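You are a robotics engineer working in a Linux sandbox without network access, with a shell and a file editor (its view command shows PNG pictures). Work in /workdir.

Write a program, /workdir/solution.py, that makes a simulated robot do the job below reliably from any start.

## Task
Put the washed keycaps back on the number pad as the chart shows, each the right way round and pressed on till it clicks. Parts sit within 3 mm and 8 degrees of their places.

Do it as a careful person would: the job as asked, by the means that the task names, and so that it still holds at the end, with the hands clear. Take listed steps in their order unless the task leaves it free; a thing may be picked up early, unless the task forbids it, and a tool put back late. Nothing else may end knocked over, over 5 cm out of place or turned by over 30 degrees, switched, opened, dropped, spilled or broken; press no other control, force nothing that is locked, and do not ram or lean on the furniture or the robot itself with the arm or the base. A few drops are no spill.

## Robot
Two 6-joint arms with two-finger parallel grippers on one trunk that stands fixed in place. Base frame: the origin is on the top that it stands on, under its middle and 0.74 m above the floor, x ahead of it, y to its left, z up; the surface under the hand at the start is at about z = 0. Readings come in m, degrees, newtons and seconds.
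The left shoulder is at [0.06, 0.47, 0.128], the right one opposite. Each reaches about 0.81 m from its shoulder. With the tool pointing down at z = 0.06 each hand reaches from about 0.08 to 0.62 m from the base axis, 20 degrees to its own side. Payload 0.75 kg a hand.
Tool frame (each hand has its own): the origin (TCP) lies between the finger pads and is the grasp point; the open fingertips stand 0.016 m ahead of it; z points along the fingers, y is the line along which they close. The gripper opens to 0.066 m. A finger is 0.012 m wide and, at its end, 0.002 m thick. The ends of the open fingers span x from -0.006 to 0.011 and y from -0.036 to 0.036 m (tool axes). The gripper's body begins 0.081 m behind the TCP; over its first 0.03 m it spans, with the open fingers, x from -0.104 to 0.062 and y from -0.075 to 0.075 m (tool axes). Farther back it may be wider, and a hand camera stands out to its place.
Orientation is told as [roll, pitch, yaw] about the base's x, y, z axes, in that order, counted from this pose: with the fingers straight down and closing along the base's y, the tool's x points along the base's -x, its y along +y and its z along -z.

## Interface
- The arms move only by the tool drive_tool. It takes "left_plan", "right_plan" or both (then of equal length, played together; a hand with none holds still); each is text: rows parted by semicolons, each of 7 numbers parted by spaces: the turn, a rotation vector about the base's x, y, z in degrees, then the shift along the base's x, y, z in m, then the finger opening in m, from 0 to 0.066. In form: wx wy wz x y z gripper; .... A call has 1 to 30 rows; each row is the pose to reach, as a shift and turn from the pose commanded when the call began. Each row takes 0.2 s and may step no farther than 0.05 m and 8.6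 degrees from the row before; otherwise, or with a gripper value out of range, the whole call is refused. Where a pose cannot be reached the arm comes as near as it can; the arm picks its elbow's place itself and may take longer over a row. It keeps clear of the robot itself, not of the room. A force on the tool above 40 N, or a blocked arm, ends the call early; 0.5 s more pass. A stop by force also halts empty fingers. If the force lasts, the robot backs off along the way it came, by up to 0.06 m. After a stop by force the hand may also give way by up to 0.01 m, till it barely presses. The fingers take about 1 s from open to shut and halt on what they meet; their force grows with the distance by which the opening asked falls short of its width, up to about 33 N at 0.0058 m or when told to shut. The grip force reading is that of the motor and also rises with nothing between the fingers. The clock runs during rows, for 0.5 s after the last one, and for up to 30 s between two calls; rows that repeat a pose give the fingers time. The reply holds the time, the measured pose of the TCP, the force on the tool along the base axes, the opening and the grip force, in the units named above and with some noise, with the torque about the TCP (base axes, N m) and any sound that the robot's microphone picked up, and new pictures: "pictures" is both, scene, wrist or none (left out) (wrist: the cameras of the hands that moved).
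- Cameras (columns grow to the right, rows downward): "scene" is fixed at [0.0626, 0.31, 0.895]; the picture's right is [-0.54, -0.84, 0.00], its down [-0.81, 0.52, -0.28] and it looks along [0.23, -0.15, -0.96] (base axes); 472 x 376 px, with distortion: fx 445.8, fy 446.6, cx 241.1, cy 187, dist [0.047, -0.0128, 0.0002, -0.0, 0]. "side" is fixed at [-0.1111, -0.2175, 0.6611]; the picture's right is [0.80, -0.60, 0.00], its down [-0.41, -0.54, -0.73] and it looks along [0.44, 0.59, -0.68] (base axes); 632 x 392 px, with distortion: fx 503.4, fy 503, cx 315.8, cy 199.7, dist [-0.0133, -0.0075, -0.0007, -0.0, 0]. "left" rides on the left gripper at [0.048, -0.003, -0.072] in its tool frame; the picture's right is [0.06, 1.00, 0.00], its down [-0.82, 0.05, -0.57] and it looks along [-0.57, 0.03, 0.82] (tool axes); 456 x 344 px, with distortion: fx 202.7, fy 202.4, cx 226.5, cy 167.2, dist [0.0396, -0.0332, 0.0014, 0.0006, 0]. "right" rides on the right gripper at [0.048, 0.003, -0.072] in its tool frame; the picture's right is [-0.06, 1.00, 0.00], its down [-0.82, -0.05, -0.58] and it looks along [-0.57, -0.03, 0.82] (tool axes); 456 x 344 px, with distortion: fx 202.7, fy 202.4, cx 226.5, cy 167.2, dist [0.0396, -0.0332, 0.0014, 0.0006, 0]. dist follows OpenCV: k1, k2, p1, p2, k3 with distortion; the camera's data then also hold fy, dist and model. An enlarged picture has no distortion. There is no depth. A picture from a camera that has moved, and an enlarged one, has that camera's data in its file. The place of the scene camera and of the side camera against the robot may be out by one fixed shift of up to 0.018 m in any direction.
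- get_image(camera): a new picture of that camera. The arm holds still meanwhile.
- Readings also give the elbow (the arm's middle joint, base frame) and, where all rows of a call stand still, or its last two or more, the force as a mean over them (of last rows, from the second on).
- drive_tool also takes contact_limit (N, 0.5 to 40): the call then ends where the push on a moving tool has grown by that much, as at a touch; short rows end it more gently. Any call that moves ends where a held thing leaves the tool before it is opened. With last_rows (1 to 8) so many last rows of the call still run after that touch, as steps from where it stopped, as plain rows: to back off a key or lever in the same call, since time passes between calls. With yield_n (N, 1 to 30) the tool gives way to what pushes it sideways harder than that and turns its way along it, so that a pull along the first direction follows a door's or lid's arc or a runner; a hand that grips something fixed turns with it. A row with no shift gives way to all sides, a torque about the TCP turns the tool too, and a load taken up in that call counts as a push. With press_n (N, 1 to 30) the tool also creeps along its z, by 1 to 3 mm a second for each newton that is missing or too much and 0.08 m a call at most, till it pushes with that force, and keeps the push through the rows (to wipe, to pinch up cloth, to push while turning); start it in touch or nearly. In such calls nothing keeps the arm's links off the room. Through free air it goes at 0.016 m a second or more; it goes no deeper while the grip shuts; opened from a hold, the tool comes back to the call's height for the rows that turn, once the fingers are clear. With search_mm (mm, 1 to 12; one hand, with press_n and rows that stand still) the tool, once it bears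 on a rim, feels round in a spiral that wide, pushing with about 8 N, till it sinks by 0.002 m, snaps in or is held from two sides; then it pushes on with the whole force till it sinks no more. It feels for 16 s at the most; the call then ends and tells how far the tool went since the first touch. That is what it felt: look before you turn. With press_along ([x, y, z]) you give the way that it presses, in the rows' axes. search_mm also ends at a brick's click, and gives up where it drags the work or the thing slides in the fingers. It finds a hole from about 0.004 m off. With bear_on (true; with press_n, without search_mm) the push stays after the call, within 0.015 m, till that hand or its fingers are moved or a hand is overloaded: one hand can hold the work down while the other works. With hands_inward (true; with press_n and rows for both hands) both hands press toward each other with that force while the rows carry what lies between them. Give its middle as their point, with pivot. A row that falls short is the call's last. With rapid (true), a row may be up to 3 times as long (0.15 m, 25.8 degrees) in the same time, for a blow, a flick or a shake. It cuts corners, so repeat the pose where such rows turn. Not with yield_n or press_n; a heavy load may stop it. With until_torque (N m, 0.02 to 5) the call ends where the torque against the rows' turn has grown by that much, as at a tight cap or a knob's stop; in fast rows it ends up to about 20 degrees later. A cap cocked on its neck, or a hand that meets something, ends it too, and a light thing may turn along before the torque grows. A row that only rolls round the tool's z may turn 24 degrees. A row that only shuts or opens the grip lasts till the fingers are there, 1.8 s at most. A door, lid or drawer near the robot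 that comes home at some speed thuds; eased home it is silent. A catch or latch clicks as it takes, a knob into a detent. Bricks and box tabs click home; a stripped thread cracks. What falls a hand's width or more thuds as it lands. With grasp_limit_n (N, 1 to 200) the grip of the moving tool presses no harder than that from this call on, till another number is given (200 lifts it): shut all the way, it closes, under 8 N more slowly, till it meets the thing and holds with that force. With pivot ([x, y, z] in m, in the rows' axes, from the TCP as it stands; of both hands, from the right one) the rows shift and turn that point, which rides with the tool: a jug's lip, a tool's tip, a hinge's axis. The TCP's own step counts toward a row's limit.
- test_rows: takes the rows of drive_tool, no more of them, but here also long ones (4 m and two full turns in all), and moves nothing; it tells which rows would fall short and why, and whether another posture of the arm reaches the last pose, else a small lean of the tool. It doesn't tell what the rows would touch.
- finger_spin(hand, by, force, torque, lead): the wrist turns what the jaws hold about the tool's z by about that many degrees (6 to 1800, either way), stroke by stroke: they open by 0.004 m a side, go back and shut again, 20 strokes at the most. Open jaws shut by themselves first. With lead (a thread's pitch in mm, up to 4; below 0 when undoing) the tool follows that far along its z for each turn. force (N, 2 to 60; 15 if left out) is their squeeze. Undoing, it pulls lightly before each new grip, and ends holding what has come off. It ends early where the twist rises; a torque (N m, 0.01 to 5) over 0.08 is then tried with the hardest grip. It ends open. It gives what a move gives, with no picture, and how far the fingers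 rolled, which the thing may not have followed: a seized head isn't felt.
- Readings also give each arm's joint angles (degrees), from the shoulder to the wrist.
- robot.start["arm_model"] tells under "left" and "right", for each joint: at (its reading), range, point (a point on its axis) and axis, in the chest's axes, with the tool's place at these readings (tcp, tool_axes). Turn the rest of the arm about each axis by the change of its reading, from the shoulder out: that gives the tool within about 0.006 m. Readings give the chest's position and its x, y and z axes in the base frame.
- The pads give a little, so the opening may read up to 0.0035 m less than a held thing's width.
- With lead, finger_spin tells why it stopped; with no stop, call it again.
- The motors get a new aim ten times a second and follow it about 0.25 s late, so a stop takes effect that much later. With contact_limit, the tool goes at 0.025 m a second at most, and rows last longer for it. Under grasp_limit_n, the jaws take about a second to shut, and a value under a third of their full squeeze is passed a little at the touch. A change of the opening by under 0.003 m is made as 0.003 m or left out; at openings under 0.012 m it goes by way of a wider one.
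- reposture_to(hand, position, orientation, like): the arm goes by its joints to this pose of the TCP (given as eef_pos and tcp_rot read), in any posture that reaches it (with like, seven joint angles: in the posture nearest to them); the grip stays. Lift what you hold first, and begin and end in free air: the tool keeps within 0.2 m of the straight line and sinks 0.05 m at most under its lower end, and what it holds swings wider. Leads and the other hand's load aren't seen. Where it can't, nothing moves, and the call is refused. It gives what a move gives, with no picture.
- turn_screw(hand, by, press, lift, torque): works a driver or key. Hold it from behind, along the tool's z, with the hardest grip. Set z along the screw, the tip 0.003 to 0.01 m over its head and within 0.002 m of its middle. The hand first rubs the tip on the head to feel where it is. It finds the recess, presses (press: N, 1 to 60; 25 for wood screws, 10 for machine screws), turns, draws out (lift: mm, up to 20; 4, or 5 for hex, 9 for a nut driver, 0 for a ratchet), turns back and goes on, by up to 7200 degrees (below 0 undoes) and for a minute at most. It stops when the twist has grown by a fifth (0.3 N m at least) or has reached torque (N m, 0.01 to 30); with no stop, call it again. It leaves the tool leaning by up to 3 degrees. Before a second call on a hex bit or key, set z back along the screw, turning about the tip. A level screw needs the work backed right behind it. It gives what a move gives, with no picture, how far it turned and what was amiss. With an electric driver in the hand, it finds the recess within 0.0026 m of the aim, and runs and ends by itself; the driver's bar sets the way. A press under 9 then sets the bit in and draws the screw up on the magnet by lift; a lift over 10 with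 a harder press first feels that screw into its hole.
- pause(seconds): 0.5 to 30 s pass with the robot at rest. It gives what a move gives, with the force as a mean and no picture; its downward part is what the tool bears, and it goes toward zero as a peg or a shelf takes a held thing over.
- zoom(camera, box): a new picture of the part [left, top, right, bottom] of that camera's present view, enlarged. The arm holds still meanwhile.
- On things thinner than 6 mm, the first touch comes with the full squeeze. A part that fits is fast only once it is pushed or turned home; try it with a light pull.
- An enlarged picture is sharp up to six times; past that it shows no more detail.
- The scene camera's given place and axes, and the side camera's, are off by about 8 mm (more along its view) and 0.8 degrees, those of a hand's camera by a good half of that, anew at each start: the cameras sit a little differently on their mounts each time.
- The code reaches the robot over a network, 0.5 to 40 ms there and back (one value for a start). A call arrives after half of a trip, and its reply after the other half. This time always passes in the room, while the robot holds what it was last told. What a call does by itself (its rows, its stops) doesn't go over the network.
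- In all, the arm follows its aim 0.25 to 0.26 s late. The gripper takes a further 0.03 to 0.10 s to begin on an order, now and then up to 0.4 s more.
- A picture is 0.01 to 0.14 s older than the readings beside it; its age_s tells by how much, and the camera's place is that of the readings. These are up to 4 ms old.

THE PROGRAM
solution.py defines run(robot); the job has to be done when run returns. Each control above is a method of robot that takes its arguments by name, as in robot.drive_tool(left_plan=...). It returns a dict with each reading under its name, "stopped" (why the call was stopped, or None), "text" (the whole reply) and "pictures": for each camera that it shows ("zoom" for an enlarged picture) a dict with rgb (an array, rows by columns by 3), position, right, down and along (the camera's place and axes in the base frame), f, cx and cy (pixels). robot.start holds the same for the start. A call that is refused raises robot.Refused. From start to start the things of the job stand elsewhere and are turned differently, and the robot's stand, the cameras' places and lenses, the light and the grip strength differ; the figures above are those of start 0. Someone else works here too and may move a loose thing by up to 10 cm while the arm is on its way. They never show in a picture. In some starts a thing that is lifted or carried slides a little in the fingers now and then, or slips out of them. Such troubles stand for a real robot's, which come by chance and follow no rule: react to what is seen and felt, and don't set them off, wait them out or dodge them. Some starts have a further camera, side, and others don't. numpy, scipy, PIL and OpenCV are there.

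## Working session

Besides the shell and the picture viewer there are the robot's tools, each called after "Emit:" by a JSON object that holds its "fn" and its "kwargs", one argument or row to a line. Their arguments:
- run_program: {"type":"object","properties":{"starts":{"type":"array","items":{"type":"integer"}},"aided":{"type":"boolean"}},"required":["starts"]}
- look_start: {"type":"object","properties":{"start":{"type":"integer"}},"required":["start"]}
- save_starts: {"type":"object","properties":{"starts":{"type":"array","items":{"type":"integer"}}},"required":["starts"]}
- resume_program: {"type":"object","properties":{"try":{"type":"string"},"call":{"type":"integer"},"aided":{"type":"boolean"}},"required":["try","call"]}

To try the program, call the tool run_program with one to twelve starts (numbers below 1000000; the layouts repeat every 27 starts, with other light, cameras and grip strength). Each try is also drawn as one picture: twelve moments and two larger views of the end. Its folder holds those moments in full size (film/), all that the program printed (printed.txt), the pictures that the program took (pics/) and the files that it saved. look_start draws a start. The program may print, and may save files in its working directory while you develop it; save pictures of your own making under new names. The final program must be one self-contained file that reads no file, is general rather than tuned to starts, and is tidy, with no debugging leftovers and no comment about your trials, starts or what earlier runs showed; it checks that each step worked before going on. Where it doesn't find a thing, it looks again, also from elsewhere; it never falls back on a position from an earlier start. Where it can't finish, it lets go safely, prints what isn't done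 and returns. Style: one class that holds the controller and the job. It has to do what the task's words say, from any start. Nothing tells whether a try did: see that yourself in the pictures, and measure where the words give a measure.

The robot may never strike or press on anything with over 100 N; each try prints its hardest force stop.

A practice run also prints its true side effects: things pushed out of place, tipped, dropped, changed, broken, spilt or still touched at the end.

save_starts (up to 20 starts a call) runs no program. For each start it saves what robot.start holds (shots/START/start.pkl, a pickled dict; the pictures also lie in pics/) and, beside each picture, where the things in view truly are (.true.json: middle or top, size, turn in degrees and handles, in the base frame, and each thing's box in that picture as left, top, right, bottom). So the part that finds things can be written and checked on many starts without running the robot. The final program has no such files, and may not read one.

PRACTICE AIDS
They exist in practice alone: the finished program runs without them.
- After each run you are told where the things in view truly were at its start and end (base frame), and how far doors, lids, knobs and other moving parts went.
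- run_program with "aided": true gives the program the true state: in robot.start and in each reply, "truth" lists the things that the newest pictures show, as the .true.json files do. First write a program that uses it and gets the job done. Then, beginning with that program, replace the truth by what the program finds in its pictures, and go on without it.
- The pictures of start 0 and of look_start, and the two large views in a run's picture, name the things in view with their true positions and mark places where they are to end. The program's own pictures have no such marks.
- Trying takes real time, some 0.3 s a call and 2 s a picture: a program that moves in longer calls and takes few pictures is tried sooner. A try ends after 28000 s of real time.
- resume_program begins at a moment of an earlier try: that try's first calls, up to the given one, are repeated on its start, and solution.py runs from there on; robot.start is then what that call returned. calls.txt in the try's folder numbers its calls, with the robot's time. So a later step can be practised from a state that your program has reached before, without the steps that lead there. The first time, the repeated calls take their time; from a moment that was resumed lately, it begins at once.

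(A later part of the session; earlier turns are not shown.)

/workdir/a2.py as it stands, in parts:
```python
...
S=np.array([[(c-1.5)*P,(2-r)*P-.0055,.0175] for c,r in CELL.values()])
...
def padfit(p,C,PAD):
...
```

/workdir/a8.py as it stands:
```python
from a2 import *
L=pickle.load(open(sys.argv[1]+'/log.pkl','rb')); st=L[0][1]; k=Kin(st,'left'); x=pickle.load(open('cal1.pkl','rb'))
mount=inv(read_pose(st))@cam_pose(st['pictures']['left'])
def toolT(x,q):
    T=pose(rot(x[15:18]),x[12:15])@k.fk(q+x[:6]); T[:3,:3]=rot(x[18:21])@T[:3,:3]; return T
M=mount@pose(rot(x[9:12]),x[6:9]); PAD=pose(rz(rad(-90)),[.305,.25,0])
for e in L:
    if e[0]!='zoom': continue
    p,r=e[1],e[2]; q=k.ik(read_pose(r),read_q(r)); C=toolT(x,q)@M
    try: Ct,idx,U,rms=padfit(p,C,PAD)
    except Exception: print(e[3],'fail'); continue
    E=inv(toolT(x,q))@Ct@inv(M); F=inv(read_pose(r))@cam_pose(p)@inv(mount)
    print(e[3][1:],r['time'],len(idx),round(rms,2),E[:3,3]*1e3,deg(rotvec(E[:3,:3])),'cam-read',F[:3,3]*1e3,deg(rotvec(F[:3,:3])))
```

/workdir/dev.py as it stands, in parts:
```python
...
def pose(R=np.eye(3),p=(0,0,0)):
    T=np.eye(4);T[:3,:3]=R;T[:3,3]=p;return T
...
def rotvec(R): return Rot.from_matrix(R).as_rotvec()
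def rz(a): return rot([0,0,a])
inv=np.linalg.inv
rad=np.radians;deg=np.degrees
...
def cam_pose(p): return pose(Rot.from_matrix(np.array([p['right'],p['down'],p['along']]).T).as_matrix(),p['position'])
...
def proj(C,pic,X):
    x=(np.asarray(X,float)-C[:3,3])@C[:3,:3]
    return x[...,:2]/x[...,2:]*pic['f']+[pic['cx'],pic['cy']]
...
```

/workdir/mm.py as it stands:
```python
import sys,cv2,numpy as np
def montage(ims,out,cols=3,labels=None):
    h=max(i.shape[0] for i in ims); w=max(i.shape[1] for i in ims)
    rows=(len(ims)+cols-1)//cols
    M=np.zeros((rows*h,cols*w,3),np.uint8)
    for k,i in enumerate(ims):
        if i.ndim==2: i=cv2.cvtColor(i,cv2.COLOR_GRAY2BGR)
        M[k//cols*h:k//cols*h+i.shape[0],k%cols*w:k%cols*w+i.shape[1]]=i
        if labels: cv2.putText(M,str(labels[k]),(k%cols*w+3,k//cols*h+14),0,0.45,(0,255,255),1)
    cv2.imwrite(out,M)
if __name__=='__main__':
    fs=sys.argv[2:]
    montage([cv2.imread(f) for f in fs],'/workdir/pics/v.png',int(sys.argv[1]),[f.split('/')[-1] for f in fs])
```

```bash
cd /workdir; R=$(ls -d runs/* | tail -1); cat $R/printed.txt; python3 a8.py $R
```

```text
0.45 4.8 [55.2, 21.7, 0.0, 87.4, -0.5, 72.3, 134.9] []
0.52 9.7 [55.1, 36.4, 0.0, 63.2, -0.5, 81.8, 135.1] []
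0.56 14.4 [55.0, 47.7, 0.0, 42.5, -0.5, 91.2, 135.0] []
0.59 19.1 [55.0, 61.5, 0.0, 15.8, -0.4, 103.7, 135.1] []
0.52 24.1 [55.1, 38.2, 0.0, 62.2, -0.4, 82.4, 135.0] []
0.6 29.2 [55.0, 61.9, 0.0, 15.6, -0.4, 103.5, 135.0] []
0.5 34.3 [55.2, 33.8, 0.0, 69.4, -0.4, 79.6, 135.0] []
0.4 39.4 [55.3, 14.3, 0.0, 99.3, -0.4, 68.4, 135.2] []
(0.45, 0) 4.8 17 0.34 [ 0.13 -0.08  1.59] [-0.27 -0.28 -0.01] cam-read [ 1.26 -0.87  0.1 ] [ 0.1   0.14 -0.12]
(0.45, 1) 4.8 15 0.32 [ 1.15 -1.51  1.7 ] [-0.22 -0.16 -0.29] cam-read [ 2.15 -1.83  0.5 ] [ 0.12  0.18 -0.29]
(0.45, 2) 6.1 17 0.33 [ 0.33 -0.31  1.48] [-0.27 -0.24 -0.08] cam-read [ 1.15 -0.63 -0.15] [ 0.14  0.19 -0.09]
(0.45, 3) 6.1 17 0.33 [ 0.4  -0.43  1.33] [-0.28 -0.2  -0.11] cam-read [ 1.26 -0.65 -0.15] [ 0.14  0.19 -0.09]
(0.45, 4) 7.3 15 0.31 [ 0.33 -0.09  1.2 ] [-0.13 -0.27 -0.02] cam-read [ 1.15 -0.74 -0.14] [ 0.14  0.1  -0.09]
(0.45, 5) 7.3 15 0.32 [ 0.44 -0.07  1.25] [-0.15 -0.3   0.  ] cam-read [ 1.15 -0.74 -0.14] [ 0.14  0.1  -0.09]
(0.52, 0) 9.7 3 0.05 [-1.44 -1.76  1.23] [-0.15 -0.36 -0.57] cam-read [ 1.08 -0.93  0.27] [0.12 0.09 0.  ]
(0.52, 1) 9.7 3 0.0 [ 5.14  0.56 10.66] [-0.08 -3.44  0.36] cam-read [ 1.46 -1.33 -0.02] [0.15 0.13 0.  ]
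(0.52, 2) 11.0 3 0.04 [8.53 9.13 1.58] [ 1.62 -1.86  2.4 ] cam-read [ 1.09 -0.67  0.11] [0.16 0.14 0.  ]
(0.52, 3) 11.0 3 0.01 [ 4.8   9.02 -7.22] [2.11 0.58 2.17] cam-read [ 1.09 -0.67  0.11] [0.16 0.14 0.  ]
(0.52, 4) 12.3 3 0.02 [-12.44 -13.01  11.52] [-2.63 -0.97 -4.23] cam-read [ 1.12 -0.55  0.22] [ 0.14  0.15 -0.09]
(0.52, 5) 12.3 3 0.01 [-15.1  -12.27   5.19] [-2.3   1.04 -4.15] cam-read [ 1.12 -0.56  0.22] [ 0.14  0.15 -0.09]
(0.56, 0) 14.4 1 0.0 [-0.06  0.14 -0.2 ] [-0. -0. -0.] cam-read [ 0.87 -1.01  0.31] [0.13 0.13 0.  ]
(0.56, 1) 14.4 1 0.0 [-0.18 -0.25 -0.09] [ 0. -0.  0.] cam-read [ 1.07 -1.27  0.13] [0.15 0.16 0.  ]
(0.56, 2) 15.7 1 0.0 [-0.02  0.71 -0.56] [-0.01 -0.01 -0.01] cam-read [ 0.75 -0.82  0.16] [ 0.06  0.08 -0.1 ]
(0.56, 3) 15.7 1 0.0 [-0.03  0.71 -0.58] [-0.01 -0.01 -0.01] cam-read [ 0.85 -0.84  0.05] [ 0.06  0.08 -0.1 ]
(0.56, 4) 17.0 1 0.0 [ 0.03  0.73 -0.5 ] [-0.01 -0.01 -0.01] cam-read [ 0.76 -0.83  0.06] [ 0.06  0.09 -0.09]
(0.56, 5) 17.0 1 0.0 [ 0.02  0.72 -0.51] [-0.01 -0.01 -0.01] cam-read [ 0.86 -0.85  0.06] [ 0.06  0.09 -0.09]
(0.59, 0) 19.1 1 0.0 [4.21 7.27 0.83] [-0.06  0.05 -0.13] cam-read [ 1.01 -0.94  0.26] [ 0.05  0.12 -0.03]
('pad', 0.59, 1) fail
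(0.59, 2) 20.4 1 0.0 [ 1.42  3.55 -0.59] [-0.04  0.   -0.06] cam-read [ 0.87 -0.93  0.15] [ 0.08  0.16 -0.02]
(0.59, 3) 20.4 1 0.0 [ 1.43  3.54 -0.58] [-0.04  0.   -0.06] cam-read [ 0.87 -0.94  0.15] [ 0.08  0.17 -0.01]
('pad', 0.59, 4) fail
('pad', 0.59, 5) fail
(0.52, 0) 24.1 2 0.0 [15.2   0.52 -8.1 ] [ 1.46 -0.31 -1.1 ] cam-read [ 1.11 -0.41  0.22] [ 0.05  0.11 -0.1 ]
(0.52, 1) 24.1 2 0.0 [15.1  -0.43 -8.59] [ 2.12 -0.46 -1.48] cam-read [0.27 0.4  1.49] [-0.06  0.02 -0.06]
(0.52, 2) 25.3 3 0.01 [ -5.01  12.17 -26.1 ] [3.2  6.51 2.44] cam-read [ 0.84 -0.66  0.41] [ 0.04  0.11 -0.09]
(0.52, 3) 25.3 3 0.09 [-1.8   4.05 -0.41] [0.49 0.25 0.52] cam-read [ 0.47 -0.33  1.23] [-0.06  0.   -0.07]
(0.52, 4) 26.6 3 0.02 [ 9.41  5.34 22.41] [-0.49 -6.76  1.67] cam-read [ 0.96 -0.81  0.11] [ 0.15  0.11 -0.07]
(0.52, 5) 26.6 3 0.01 [3.41 4.32 8.52] [ 0.13 -2.62  1.04] cam-read [ 0.97 -0.82  0.11] [ 0.15  0.11 -0.07]
(0.6, 0) 29.2 1 0.0 [4.76 8.8  0.87] [-0.07  0.05 -0.16] cam-read [ 1.22 -0.78  0.05] [ 0.11  0.11 -0.06]
('pad', 0.6, 1) fail
(0.6, 2) 30.5 1 0.0 [ 1.58  3.67 -0.44] [-0.03  0.01 -0.07] cam-read [ 0.75 -0.51  0.22] [ 0.11  0.12 -0.02]
(0.6, 3) 30.5 1 0.0 [3.19 4.82 1.81] [-0.03  0.05 -0.09] cam-read [ 0.76 -0.51  0.13] [ 0.12  0.13 -0.02]
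(0.6, 4) 31.7 1 0.0 [3.28 4.91 1.9 ] [-0.03  0.06 -0.09] cam-read [ 0.8  -0.56  0.17] [ 0.05  0.16 -0.02]
(0.6, 5) 31.7 1 0.0 [3.24 4.85 1.88] [-0.03  0.05 -0.09] cam-read [ 0.81 -0.56  0.07] [ 0.06  0.17 -0.02]
('pad', 0.5, 0) fail
('pad', 0.5, 1) fail
(0.5, 2) 35.6 3 0.08 [-17.88 -14.26   7.11] [-2.97  1.11 -5.37] cam-read [ 1.25 -0.61 -0.07] [ 0.15  0.15 -0.1 ]
(0.5, 3) 35.6 3 0.02 [-10.66  -9.92   7.86] [-2.14 -0.36 -3.6 ] cam-read [ 1.25 -0.62 -0.06] [ 0.15  0.15 -0.1 ]
(0.5, 4) 36.9 3 0.07 [-4.16 -1.14  0.96] [-0.19  0.33 -0.8 ] cam-read [ 1.26 -0.62 -0.06] [ 0.16  0.16 -0.1 ]
(0.5, 5) 36.9 3 0.1 [-4.61 -7.39 11.76] [-1.76 -2.41 -2.52] cam-read [ 1.17 -0.61 -0.05] [ 0.16  0.16 -0.1 ]
(0.4, 0) 39.4 17 0.34 [ 0.11 -0.46  0.56] [-0.19  0.09 -0.01] cam-read [ 0.8  -0.33  0.2 ] [ 0.14  0.11 -0.09]
(0.4, 1) 39.4 17 0.31 [-0.59  0.42  0.98] [-0.16  0.11  0.04] cam-read [ 0.44 -0.06  0.51] [ 0.13  0.1  -0.09]
(0.4, 2) 40.7 17 0.33 [-0.16 -0.11  0.7 ] [-0.22  0.1   0.01] cam-read [ 0.88 -0.44  0.19] [ 0.14  0.1  -0.09]
(0.4, 3) 40.7 17 0.32 [-0.17 -0.03  0.5 ] [-0.16  0.16  0.02] cam-read [ 0.88 -0.44  0.19] [ 0.14  0.11 -0.09]
(0.4, 4) 42.0 17 0.34 [-0.19 -0.18  0.5 ] [-0.23  0.16 -0.03] cam-read [ 1.05 -0.57  0.28] [ 0.14  0.1  -0.1 ]
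(0.4, 5) 42.0 17 0.33 [-0.19 -0.19  0.45] [-0.24  0.17 -0.03] cam-read [ 1.07 -0.47  0.28] [ 0.14  0.1  -0.1 ]
```

```bash
cd /workdir; cat > a9.py <<'E'
from dev import *
np.set_printoptions(suppress=True,linewidth=200,precision=1)
def sh(a,b):
    A,B=[cv2.cvtColor(p['rgb'],cv2.COLOR_RGB2GRAY)[:120 if 'dist' in p else 400].astype(np.float32) for p in (a,b)]
    s,_=cv2.phaseCorrelate(A,B,cv2.createHanningWindow(A.shape[::-1],cv2.CV_32F)); return deg((np.array(s)-[b['cx']-a['cx'],b['cy']-a['cy']])/a['f'])
L=pickle.load(open('runs/006_start1/log.pkl','rb')); Z=[e for e in L if e[0]=='zoom']
for i in range(0,len(Z),6): print(Z[i][3][1],*[sh(Z[i+5][1],Z[i+j][1]) for j in range(5)])
L=pickle.load(open('runs/005_start1/log.pkl','rb'))
for i,e in enumerate(L):
    if e[0]=='zoom' and e[3][0]=='cap':
        a,b=L[i-1][1]['pictures']['left'],L[i+1][1]['pictures']['left']; M=inv(cam_pose(a))@cam_pose(b); print(e[3],sh(a,b),M[:3,3]*1e3,deg(rotvec(M[:3,:3])),L[i-1][1]['left_ft_torque'],L[i+1][1]['left_ft_torque'],L[i-1][1]['left_elbow'],L[i+1][1]['left_elbow'])
E
python3 a9.py
```

```text
0.45 [-0.2 -0.4] [-0.  -0.1] [-0. -0.] [-0. -0.] [-0. -0.]
0.52 [-0.1 -0.1] [-0. -0.] [-0. -0.] [ 0. -0.] [ 0. -0.]
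0.56 [-0.  -0.1] [ 0. -0.] [-0. -0.] [-0. -0.] [-0. -0.]
0.59 [-0.4 -0.2] [-0.8  0.1] [ 0. -0.] [ 0. -0.] [-0. -0.]
0.52 [ 3.  -0.1] [ 3.1 -0. ] [0.1 0.1] [0. 0.] [0. 0.]
0.6 [-0.8 -0.4] [-1.2 -0.3] [-0. -0.] [-0. -0.] [-0. -0.]
0.5 [ 3.7 -0. ] [ 3.4 -0. ] [0. 0.] [0. 0.] [0. 0.]
0.4 [0.3 0.1] [0.1 0. ] [0.1 0. ] [0. 0.] [0. 0.]
('cap', 'num keycap') [0. 0.] [ 0.1 -0.  -0. ] [ 0. -0. -0.] [0.08, 0.02, -0.09] [0.14, 0.0, -0.08] [-0.0571, 0.577, 0.39] [-0.0571, 0.577, 0.39]
('cap', 'slash keycap') [0.1 0. ] [-0.1  0.  -0.1] [ 0. -0. -0.] [0.0, 0.06, 0.01] [-0.03, 0.1, 0.04] [0.0801, 0.4628, 0.4329] [0.0801, 0.4628, 0.4329]
('cap', 'star keycap') [-0.  -0.1] [ 0. -0.  0.] [-0.  0.  0.] [0.0, 0.03, 0.02] [0.01, 0.0, 0.02] [0.17, 0.3159, 0.3681] [0.17, 0.3159, 0.3681]
('cap', 'minus keycap') [-0.1 -0. ] [ 0.1 -0.   0.1] [-0.  0. -0.] [0.02, 0.01, -0.01] [0.07, 0.0, -0.02] [0.0573, 0.4729, 0.4342] [0.057, 0.4741, 0.4341]
('cap', 'seven keycap') [-0.  -0.1] [0. 0. 0.] [-0.  0.  0.] [0.06, 0.06, 0.0] [0.06, 0.06, 0.01] [0.1198, 0.3579, 0.406] [0.1198, 0.3579, 0.406]
('cap', 'eight keycap') [-0. -0.] [ 0.1 -0.  -0. ] [ 0.  0. -0.] [0.12, 0.05, -0.05] [0.09, 0.02, -0.03] [0.045, 0.4849, 0.433] [0.0439, 0.4851, 0.4331]
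('cap', 'nine keycap') [-0. -0.] [ 0.1 -0.   0.1] [-0.  0.  0.] [-0.04, -0.13, 0.01] [0.0, -0.05, -0.02] [0.02, 0.5189, 0.4269] [0.02, 0.5189, 0.4269]
('cap', 'plus keycap') [-0.  0.] [ 0. -0.  0.] [-0. -0.  0.] [-0.05, -0.19, 0.07] [-0.09, -0.26, 0.09] [0.275, 0.346, 0.306] [0.275, 0.346, 0.306]
('cap', 'four keycap') [-0. -0.] [ 0.1 -0.   0.1] [-0.  0. -0.] [0.02, 0.07, -0.03] [0.05, 0.05, -0.02] [-0.013, 0.4831, 0.4251] [-0.013, 0.4831, 0.4251]
('cap', 'five keycap') [-0.2 -1.8] [ 0.1 -2.2  2.5] [ 0.8 -0.3 -0.2] [-0.08, -0.03, 0.01] [-0.08, -0.05, -0.01] [0.2541, 0.2501, 0.2162] [0.2541, 0.2501, 0.2162]
('cap', 'six keycap') [3.4 9.2] [ 0.1  0.2 -0.3] [-0.1  0.   0. ] [0.04, 0.05, 0.02] [0.02, 0.08, 0.01] [0.2061, 0.3059, 0.3409] [0.2061, 0.3059, 0.3409]
('cap', 'one keycap') [-0.1 -0. ] [0.1 0.  0. ] [ 0.  0. -0.] [0.04, 0.06, -0.03] [0.08, 0.06, -0.03] [0.0391, 0.4788, 0.4331] [0.0391, 0.4788, 0.4331]
('cap', 'two keycap') [-0. -0.] [0.  0.1 0. ] [-0.  0.  0.] [-0.07, 0.0, 0.02] [-0.09, 0.03, 0.03] [0.088, 0.347, 0.4061] [0.088, 0.3461, 0.4059]
('cap', 'three keycap') [-0.  -0.1] [0.1 0.1 0.1] [-0.  0.  0.] [0.02, -0.04, -0.02] [0.01, -0.05, -0.01] [0.1711, 0.3421, 0.383] [0.1711, 0.3421, 0.383]
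('cap', 'enter keycap') [-0.  -0.1] [-0.   0.2 -0. ] [-0. -0. -0.] [0.0, -0.07, 0.0] [0.04, -0.06, 0.02] [0.2301, 0.4051, 0.3742] [0.2301, 0.4051, 0.3742]
```

```bash
cd /workdir; cat > a10.py <<'E'
from dev import *
from mm import montage
ims=[]
for i in [12,15,17]:
  st=pickle.load(open(f'shots/{i}/start.pkl','rb'))
  for c in ['scene','side']:
    p=st['pictures'][c]; C=cam_pose(p)
    xs=np.arange(.95,-.2,-.002); ys=np.arange(.8,-.3,-.002)
    Y,X=np.meshgrid(ys,xs); P=(np.stack([X,Y,0*X],-1)-C[:3,3])@C[:3,:3]; n=P[...,:2]/P[...,2:]; r2=(n**2).sum(-1,keepdims=True)
    u=(n*(1+p['dist'][0]*r2+p['dist'][1]*r2**2)*p['f']+[p['cx'],p['cy']]).astype(np.float32)
    im=cv2.remap(p['rgb'],u[...,0],u[...,1],cv2.INTER_LINEAR)[:,:,::-1].copy()
    for x in np.arange(-.1,.91,.1):
        for y in np.arange(-.2,.71,.1): cv2.circle(im,(int((.8-y)/.002),int((.95-x)/.002)),3 if abs(x)+abs(y)<.01 else 1,(0,0,255),-1)
    ims.append(im); print(i,c,p['position'])
montage(ims[::2]+ims[1::2],'pics/v.png',3)
E
python3 a10.py
```

```text
12 scene [ 0.0045 -0.0655  1.0733]
12 side [-0.2196 -0.6393  0.7271]
15 scene [0.271  0.0131 1.1553]
15 side [-0.2302 -0.5095  0.8695]
17 scene [-0.0703  0.1952  1.0628]
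17 side [-0.2597 -0.5425  0.7722]
```

View /workdir/pics/v.png

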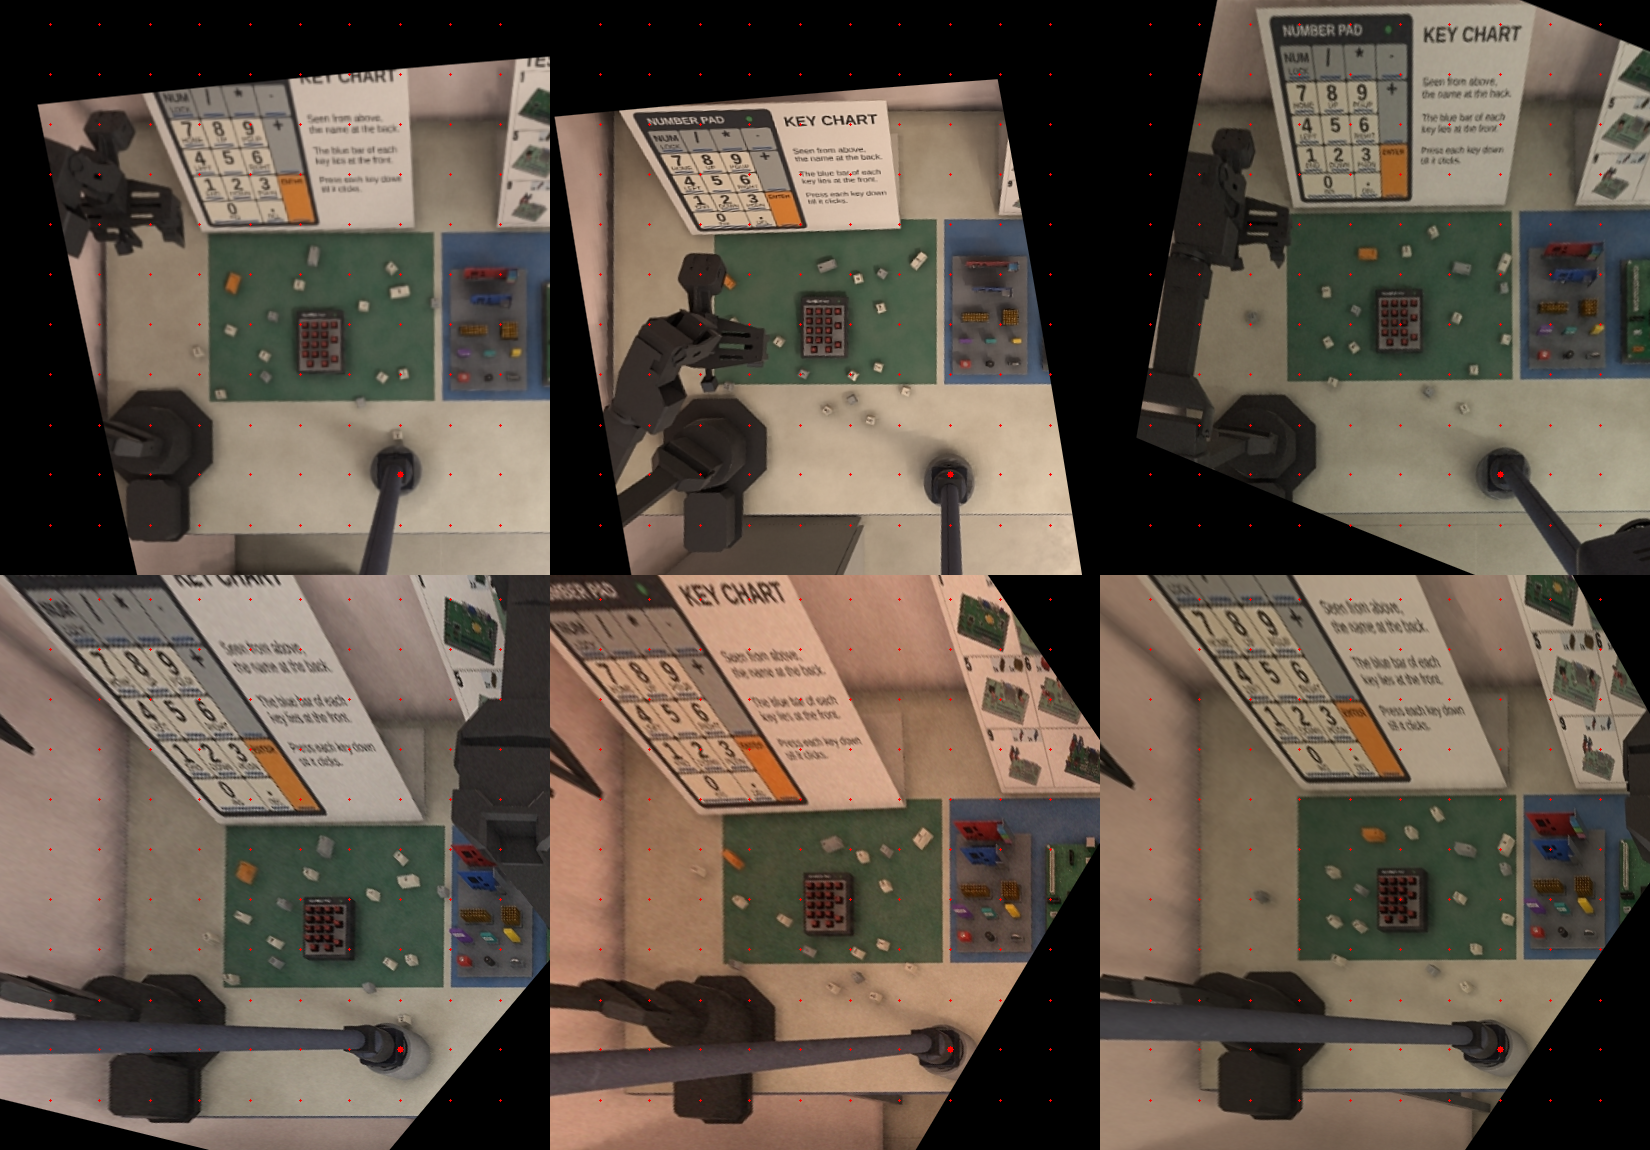

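```bash
cd /workdir; cat > a11.py <<'E'
from a2 import *
from mm import montage
L=pickle.load(open('runs/004_start1/log.pkl','rb')); PAD=pose(rz(rad(-90)),[.305,.25,0])
W=S@PAD[:3,:3].T+PAD[:3,3]
ang=np.arange(16)*np.pi/8; Dd=np.array([np.cos(ang),np.sin(ang)])
O=[];ims=[];views=[]
for e in L:
    if e[0]!='zoom': continue
    p=e[1]; Ct,idx,U,rms=padfit(p,cam_pose(p),PAD); views.append((Ct,p))
    im=p['rgb'].astype(np.float32); red=im[...,0]-im[...,1:].mean(2)
    for i,u in zip(idx,U):
        x0,y0=int(u[0])-30,int(u[1])-30
        if min(x0,y0)<0 or x0>395 or y0>285: continue
        s=cv2.resize(red[y0:y0+60,x0:x0+60],None,fx=4,fy=4,interpolation=cv2.INTER_CUBIC)
        n,lab=cv2.connectedComponents((s>.33*np.percentile(s,97)).astype(np.uint8)); l=np.bincount(lab[90:150,90:150].ravel())[1:].argmax()+1
        yy,xx=np.nonzero(lab==l); pts=(np.c_[xx,yy]+.5)/4-.5+[x0,y0]
        d=Ct[:3,3]-W[i]; a=deg(np.arccos(d[2]/np.linalg.norm(d)))
        O.append((Ct,p,i,(pts@Dd).max(0),a,cv2.resize(p['rgb'][y0:y0+60,x0:x0+60,::-1],None,fx=4,fy=4,interpolation=cv2.INTER_CUBIC)))
def pts(v):
    a,b,z0,z1,c,z2=v[:6]
    return np.array([[sx*a,sy*b,z] for sx in(-1,1) for sy in(-1,1) for z in (z0,z1)]+[[sx*c,sy*.6,z2] for sx in(-1,1) for sy in(-1,1)]+[[sy*.6,sx*c,z2] for sx in(-1,1) for sy in(-1,1)])/1000
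O.sort(key=lambda o:-o[4]); print(len(O),[round(o[4]) for o in O[::60]])
r=least_squares(lambda v:np.concatenate([(proj(o[0],o[1],W[o[2]]+pts(v)@PAD[:3,:3].T)@Dd).max(0)+v[6]-o[3] for o in O[::2]]),[3.5,3.5,-1,0,2,4,0],loss='soft_l1',f_scale=.3); print(r.x,np.median(abs(r.fun)))
ims=[o[5] for o in O[:40:8]]
# plane sweep sharpness for plate and case
xs=np.arange(-.055,.055,.00025); ys=np.arange(.07,-.07,-.00025); X,Y=np.meshgrid(xs,ys); out=[]
for z in np.arange(.008,.0185,.0005):
    st=[]
    for Ct,p in views:
        u=proj(Ct,p,np.stack([X,Y,0*X+z],-1)@PAD[:3,:3].T+PAD[:3,3]).astype(np.float32); st.append(cv2.remap(p['rgb'][...,1].astype(np.float32),u[...,0],u[...,1],cv2.INTER_LINEAR,borderValue=np.nan))
    m=np.nanmean(st,0); g=np.hypot(*np.gradient(m)); print(round(z*1e3,1),'text',(g[45:90,80:280]**2).mean().round(1),'plate',(g[120:480,50:68]**2).mean().round(1)); out.append(m)
montage(ims+[out[6].astype(np.uint8)],'pics/v.png',6)
m=out[6]
for nm,pr,ax in [('x',m[455:460].mean(0),xs),('y',m[:,255:260].mean(1),ys)]:
    g=abs(np.gradient(pr)); print(nm,[round(ax[i]*1e3,2) for i in range(1,len(g)-1) if g[i]>2.5 and g[i]>=g[i-1] and g[i]>g[i+1]])
E
python3 a11.py 2>&1 | sed 's/np.float64//g'
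```

```text
912 [44, 34, 31, 29, 26, 25, 23, 21, 20, 18, 16, 15, 13, 11, 8, 4]
[3.29 3.26 0.   0.34 2.29 2.99 1.98] 0.19232852431912306
8.0 text 49.9 plate 27.5
8.5 text 63.6 plate 32.0
9.0 text 88.6 plate 37.6
9.5 text 134.5 plate 45.1
10.0 text 215.3 plate 55.0
10.5 text 334.2 plate 68.0
11.0 text 451.7 plate 82.3
11.5 text 493.4 plate 91.7
12.0 text 425.8 plate 90.0
12.5 text 300.6 plate 78.5
13.0 text 189.4 plate 64.2
13.5 text 119.3 plate 51.8
14.0 text 81.1 plate 42.4
14.5 text 60.2 plate 35.4
15.0 text 48.4 plate 29.9
15.5 text 40.7 plate 25.3
16.0 text 34.5 plate 21.3
16.5 text 29.3 plate 17.9
17.0 text 25.1 plate 15.1
17.5 text 22.3 plate 13.0
18.0 text 20.2 plate 11.4
x [(-46.0), (-40.0), (-26.0), (-12.25), (0.75), (2.75), (16.5), (18.25), (39.25), (40.25), (49.75)]
y [(69.25), (54.75), (53.25), (52.0), (50.75), (44.5), (41.5), (39.5), (25.75), (22.75), (20.5), (6.5), (3.75), (1.25), (-12.5), (-15.5), (-17.75), (-31.75), (-34.75), (-37.0), (-51.0), (-53.0), (-55.75), (-60.0)]
```

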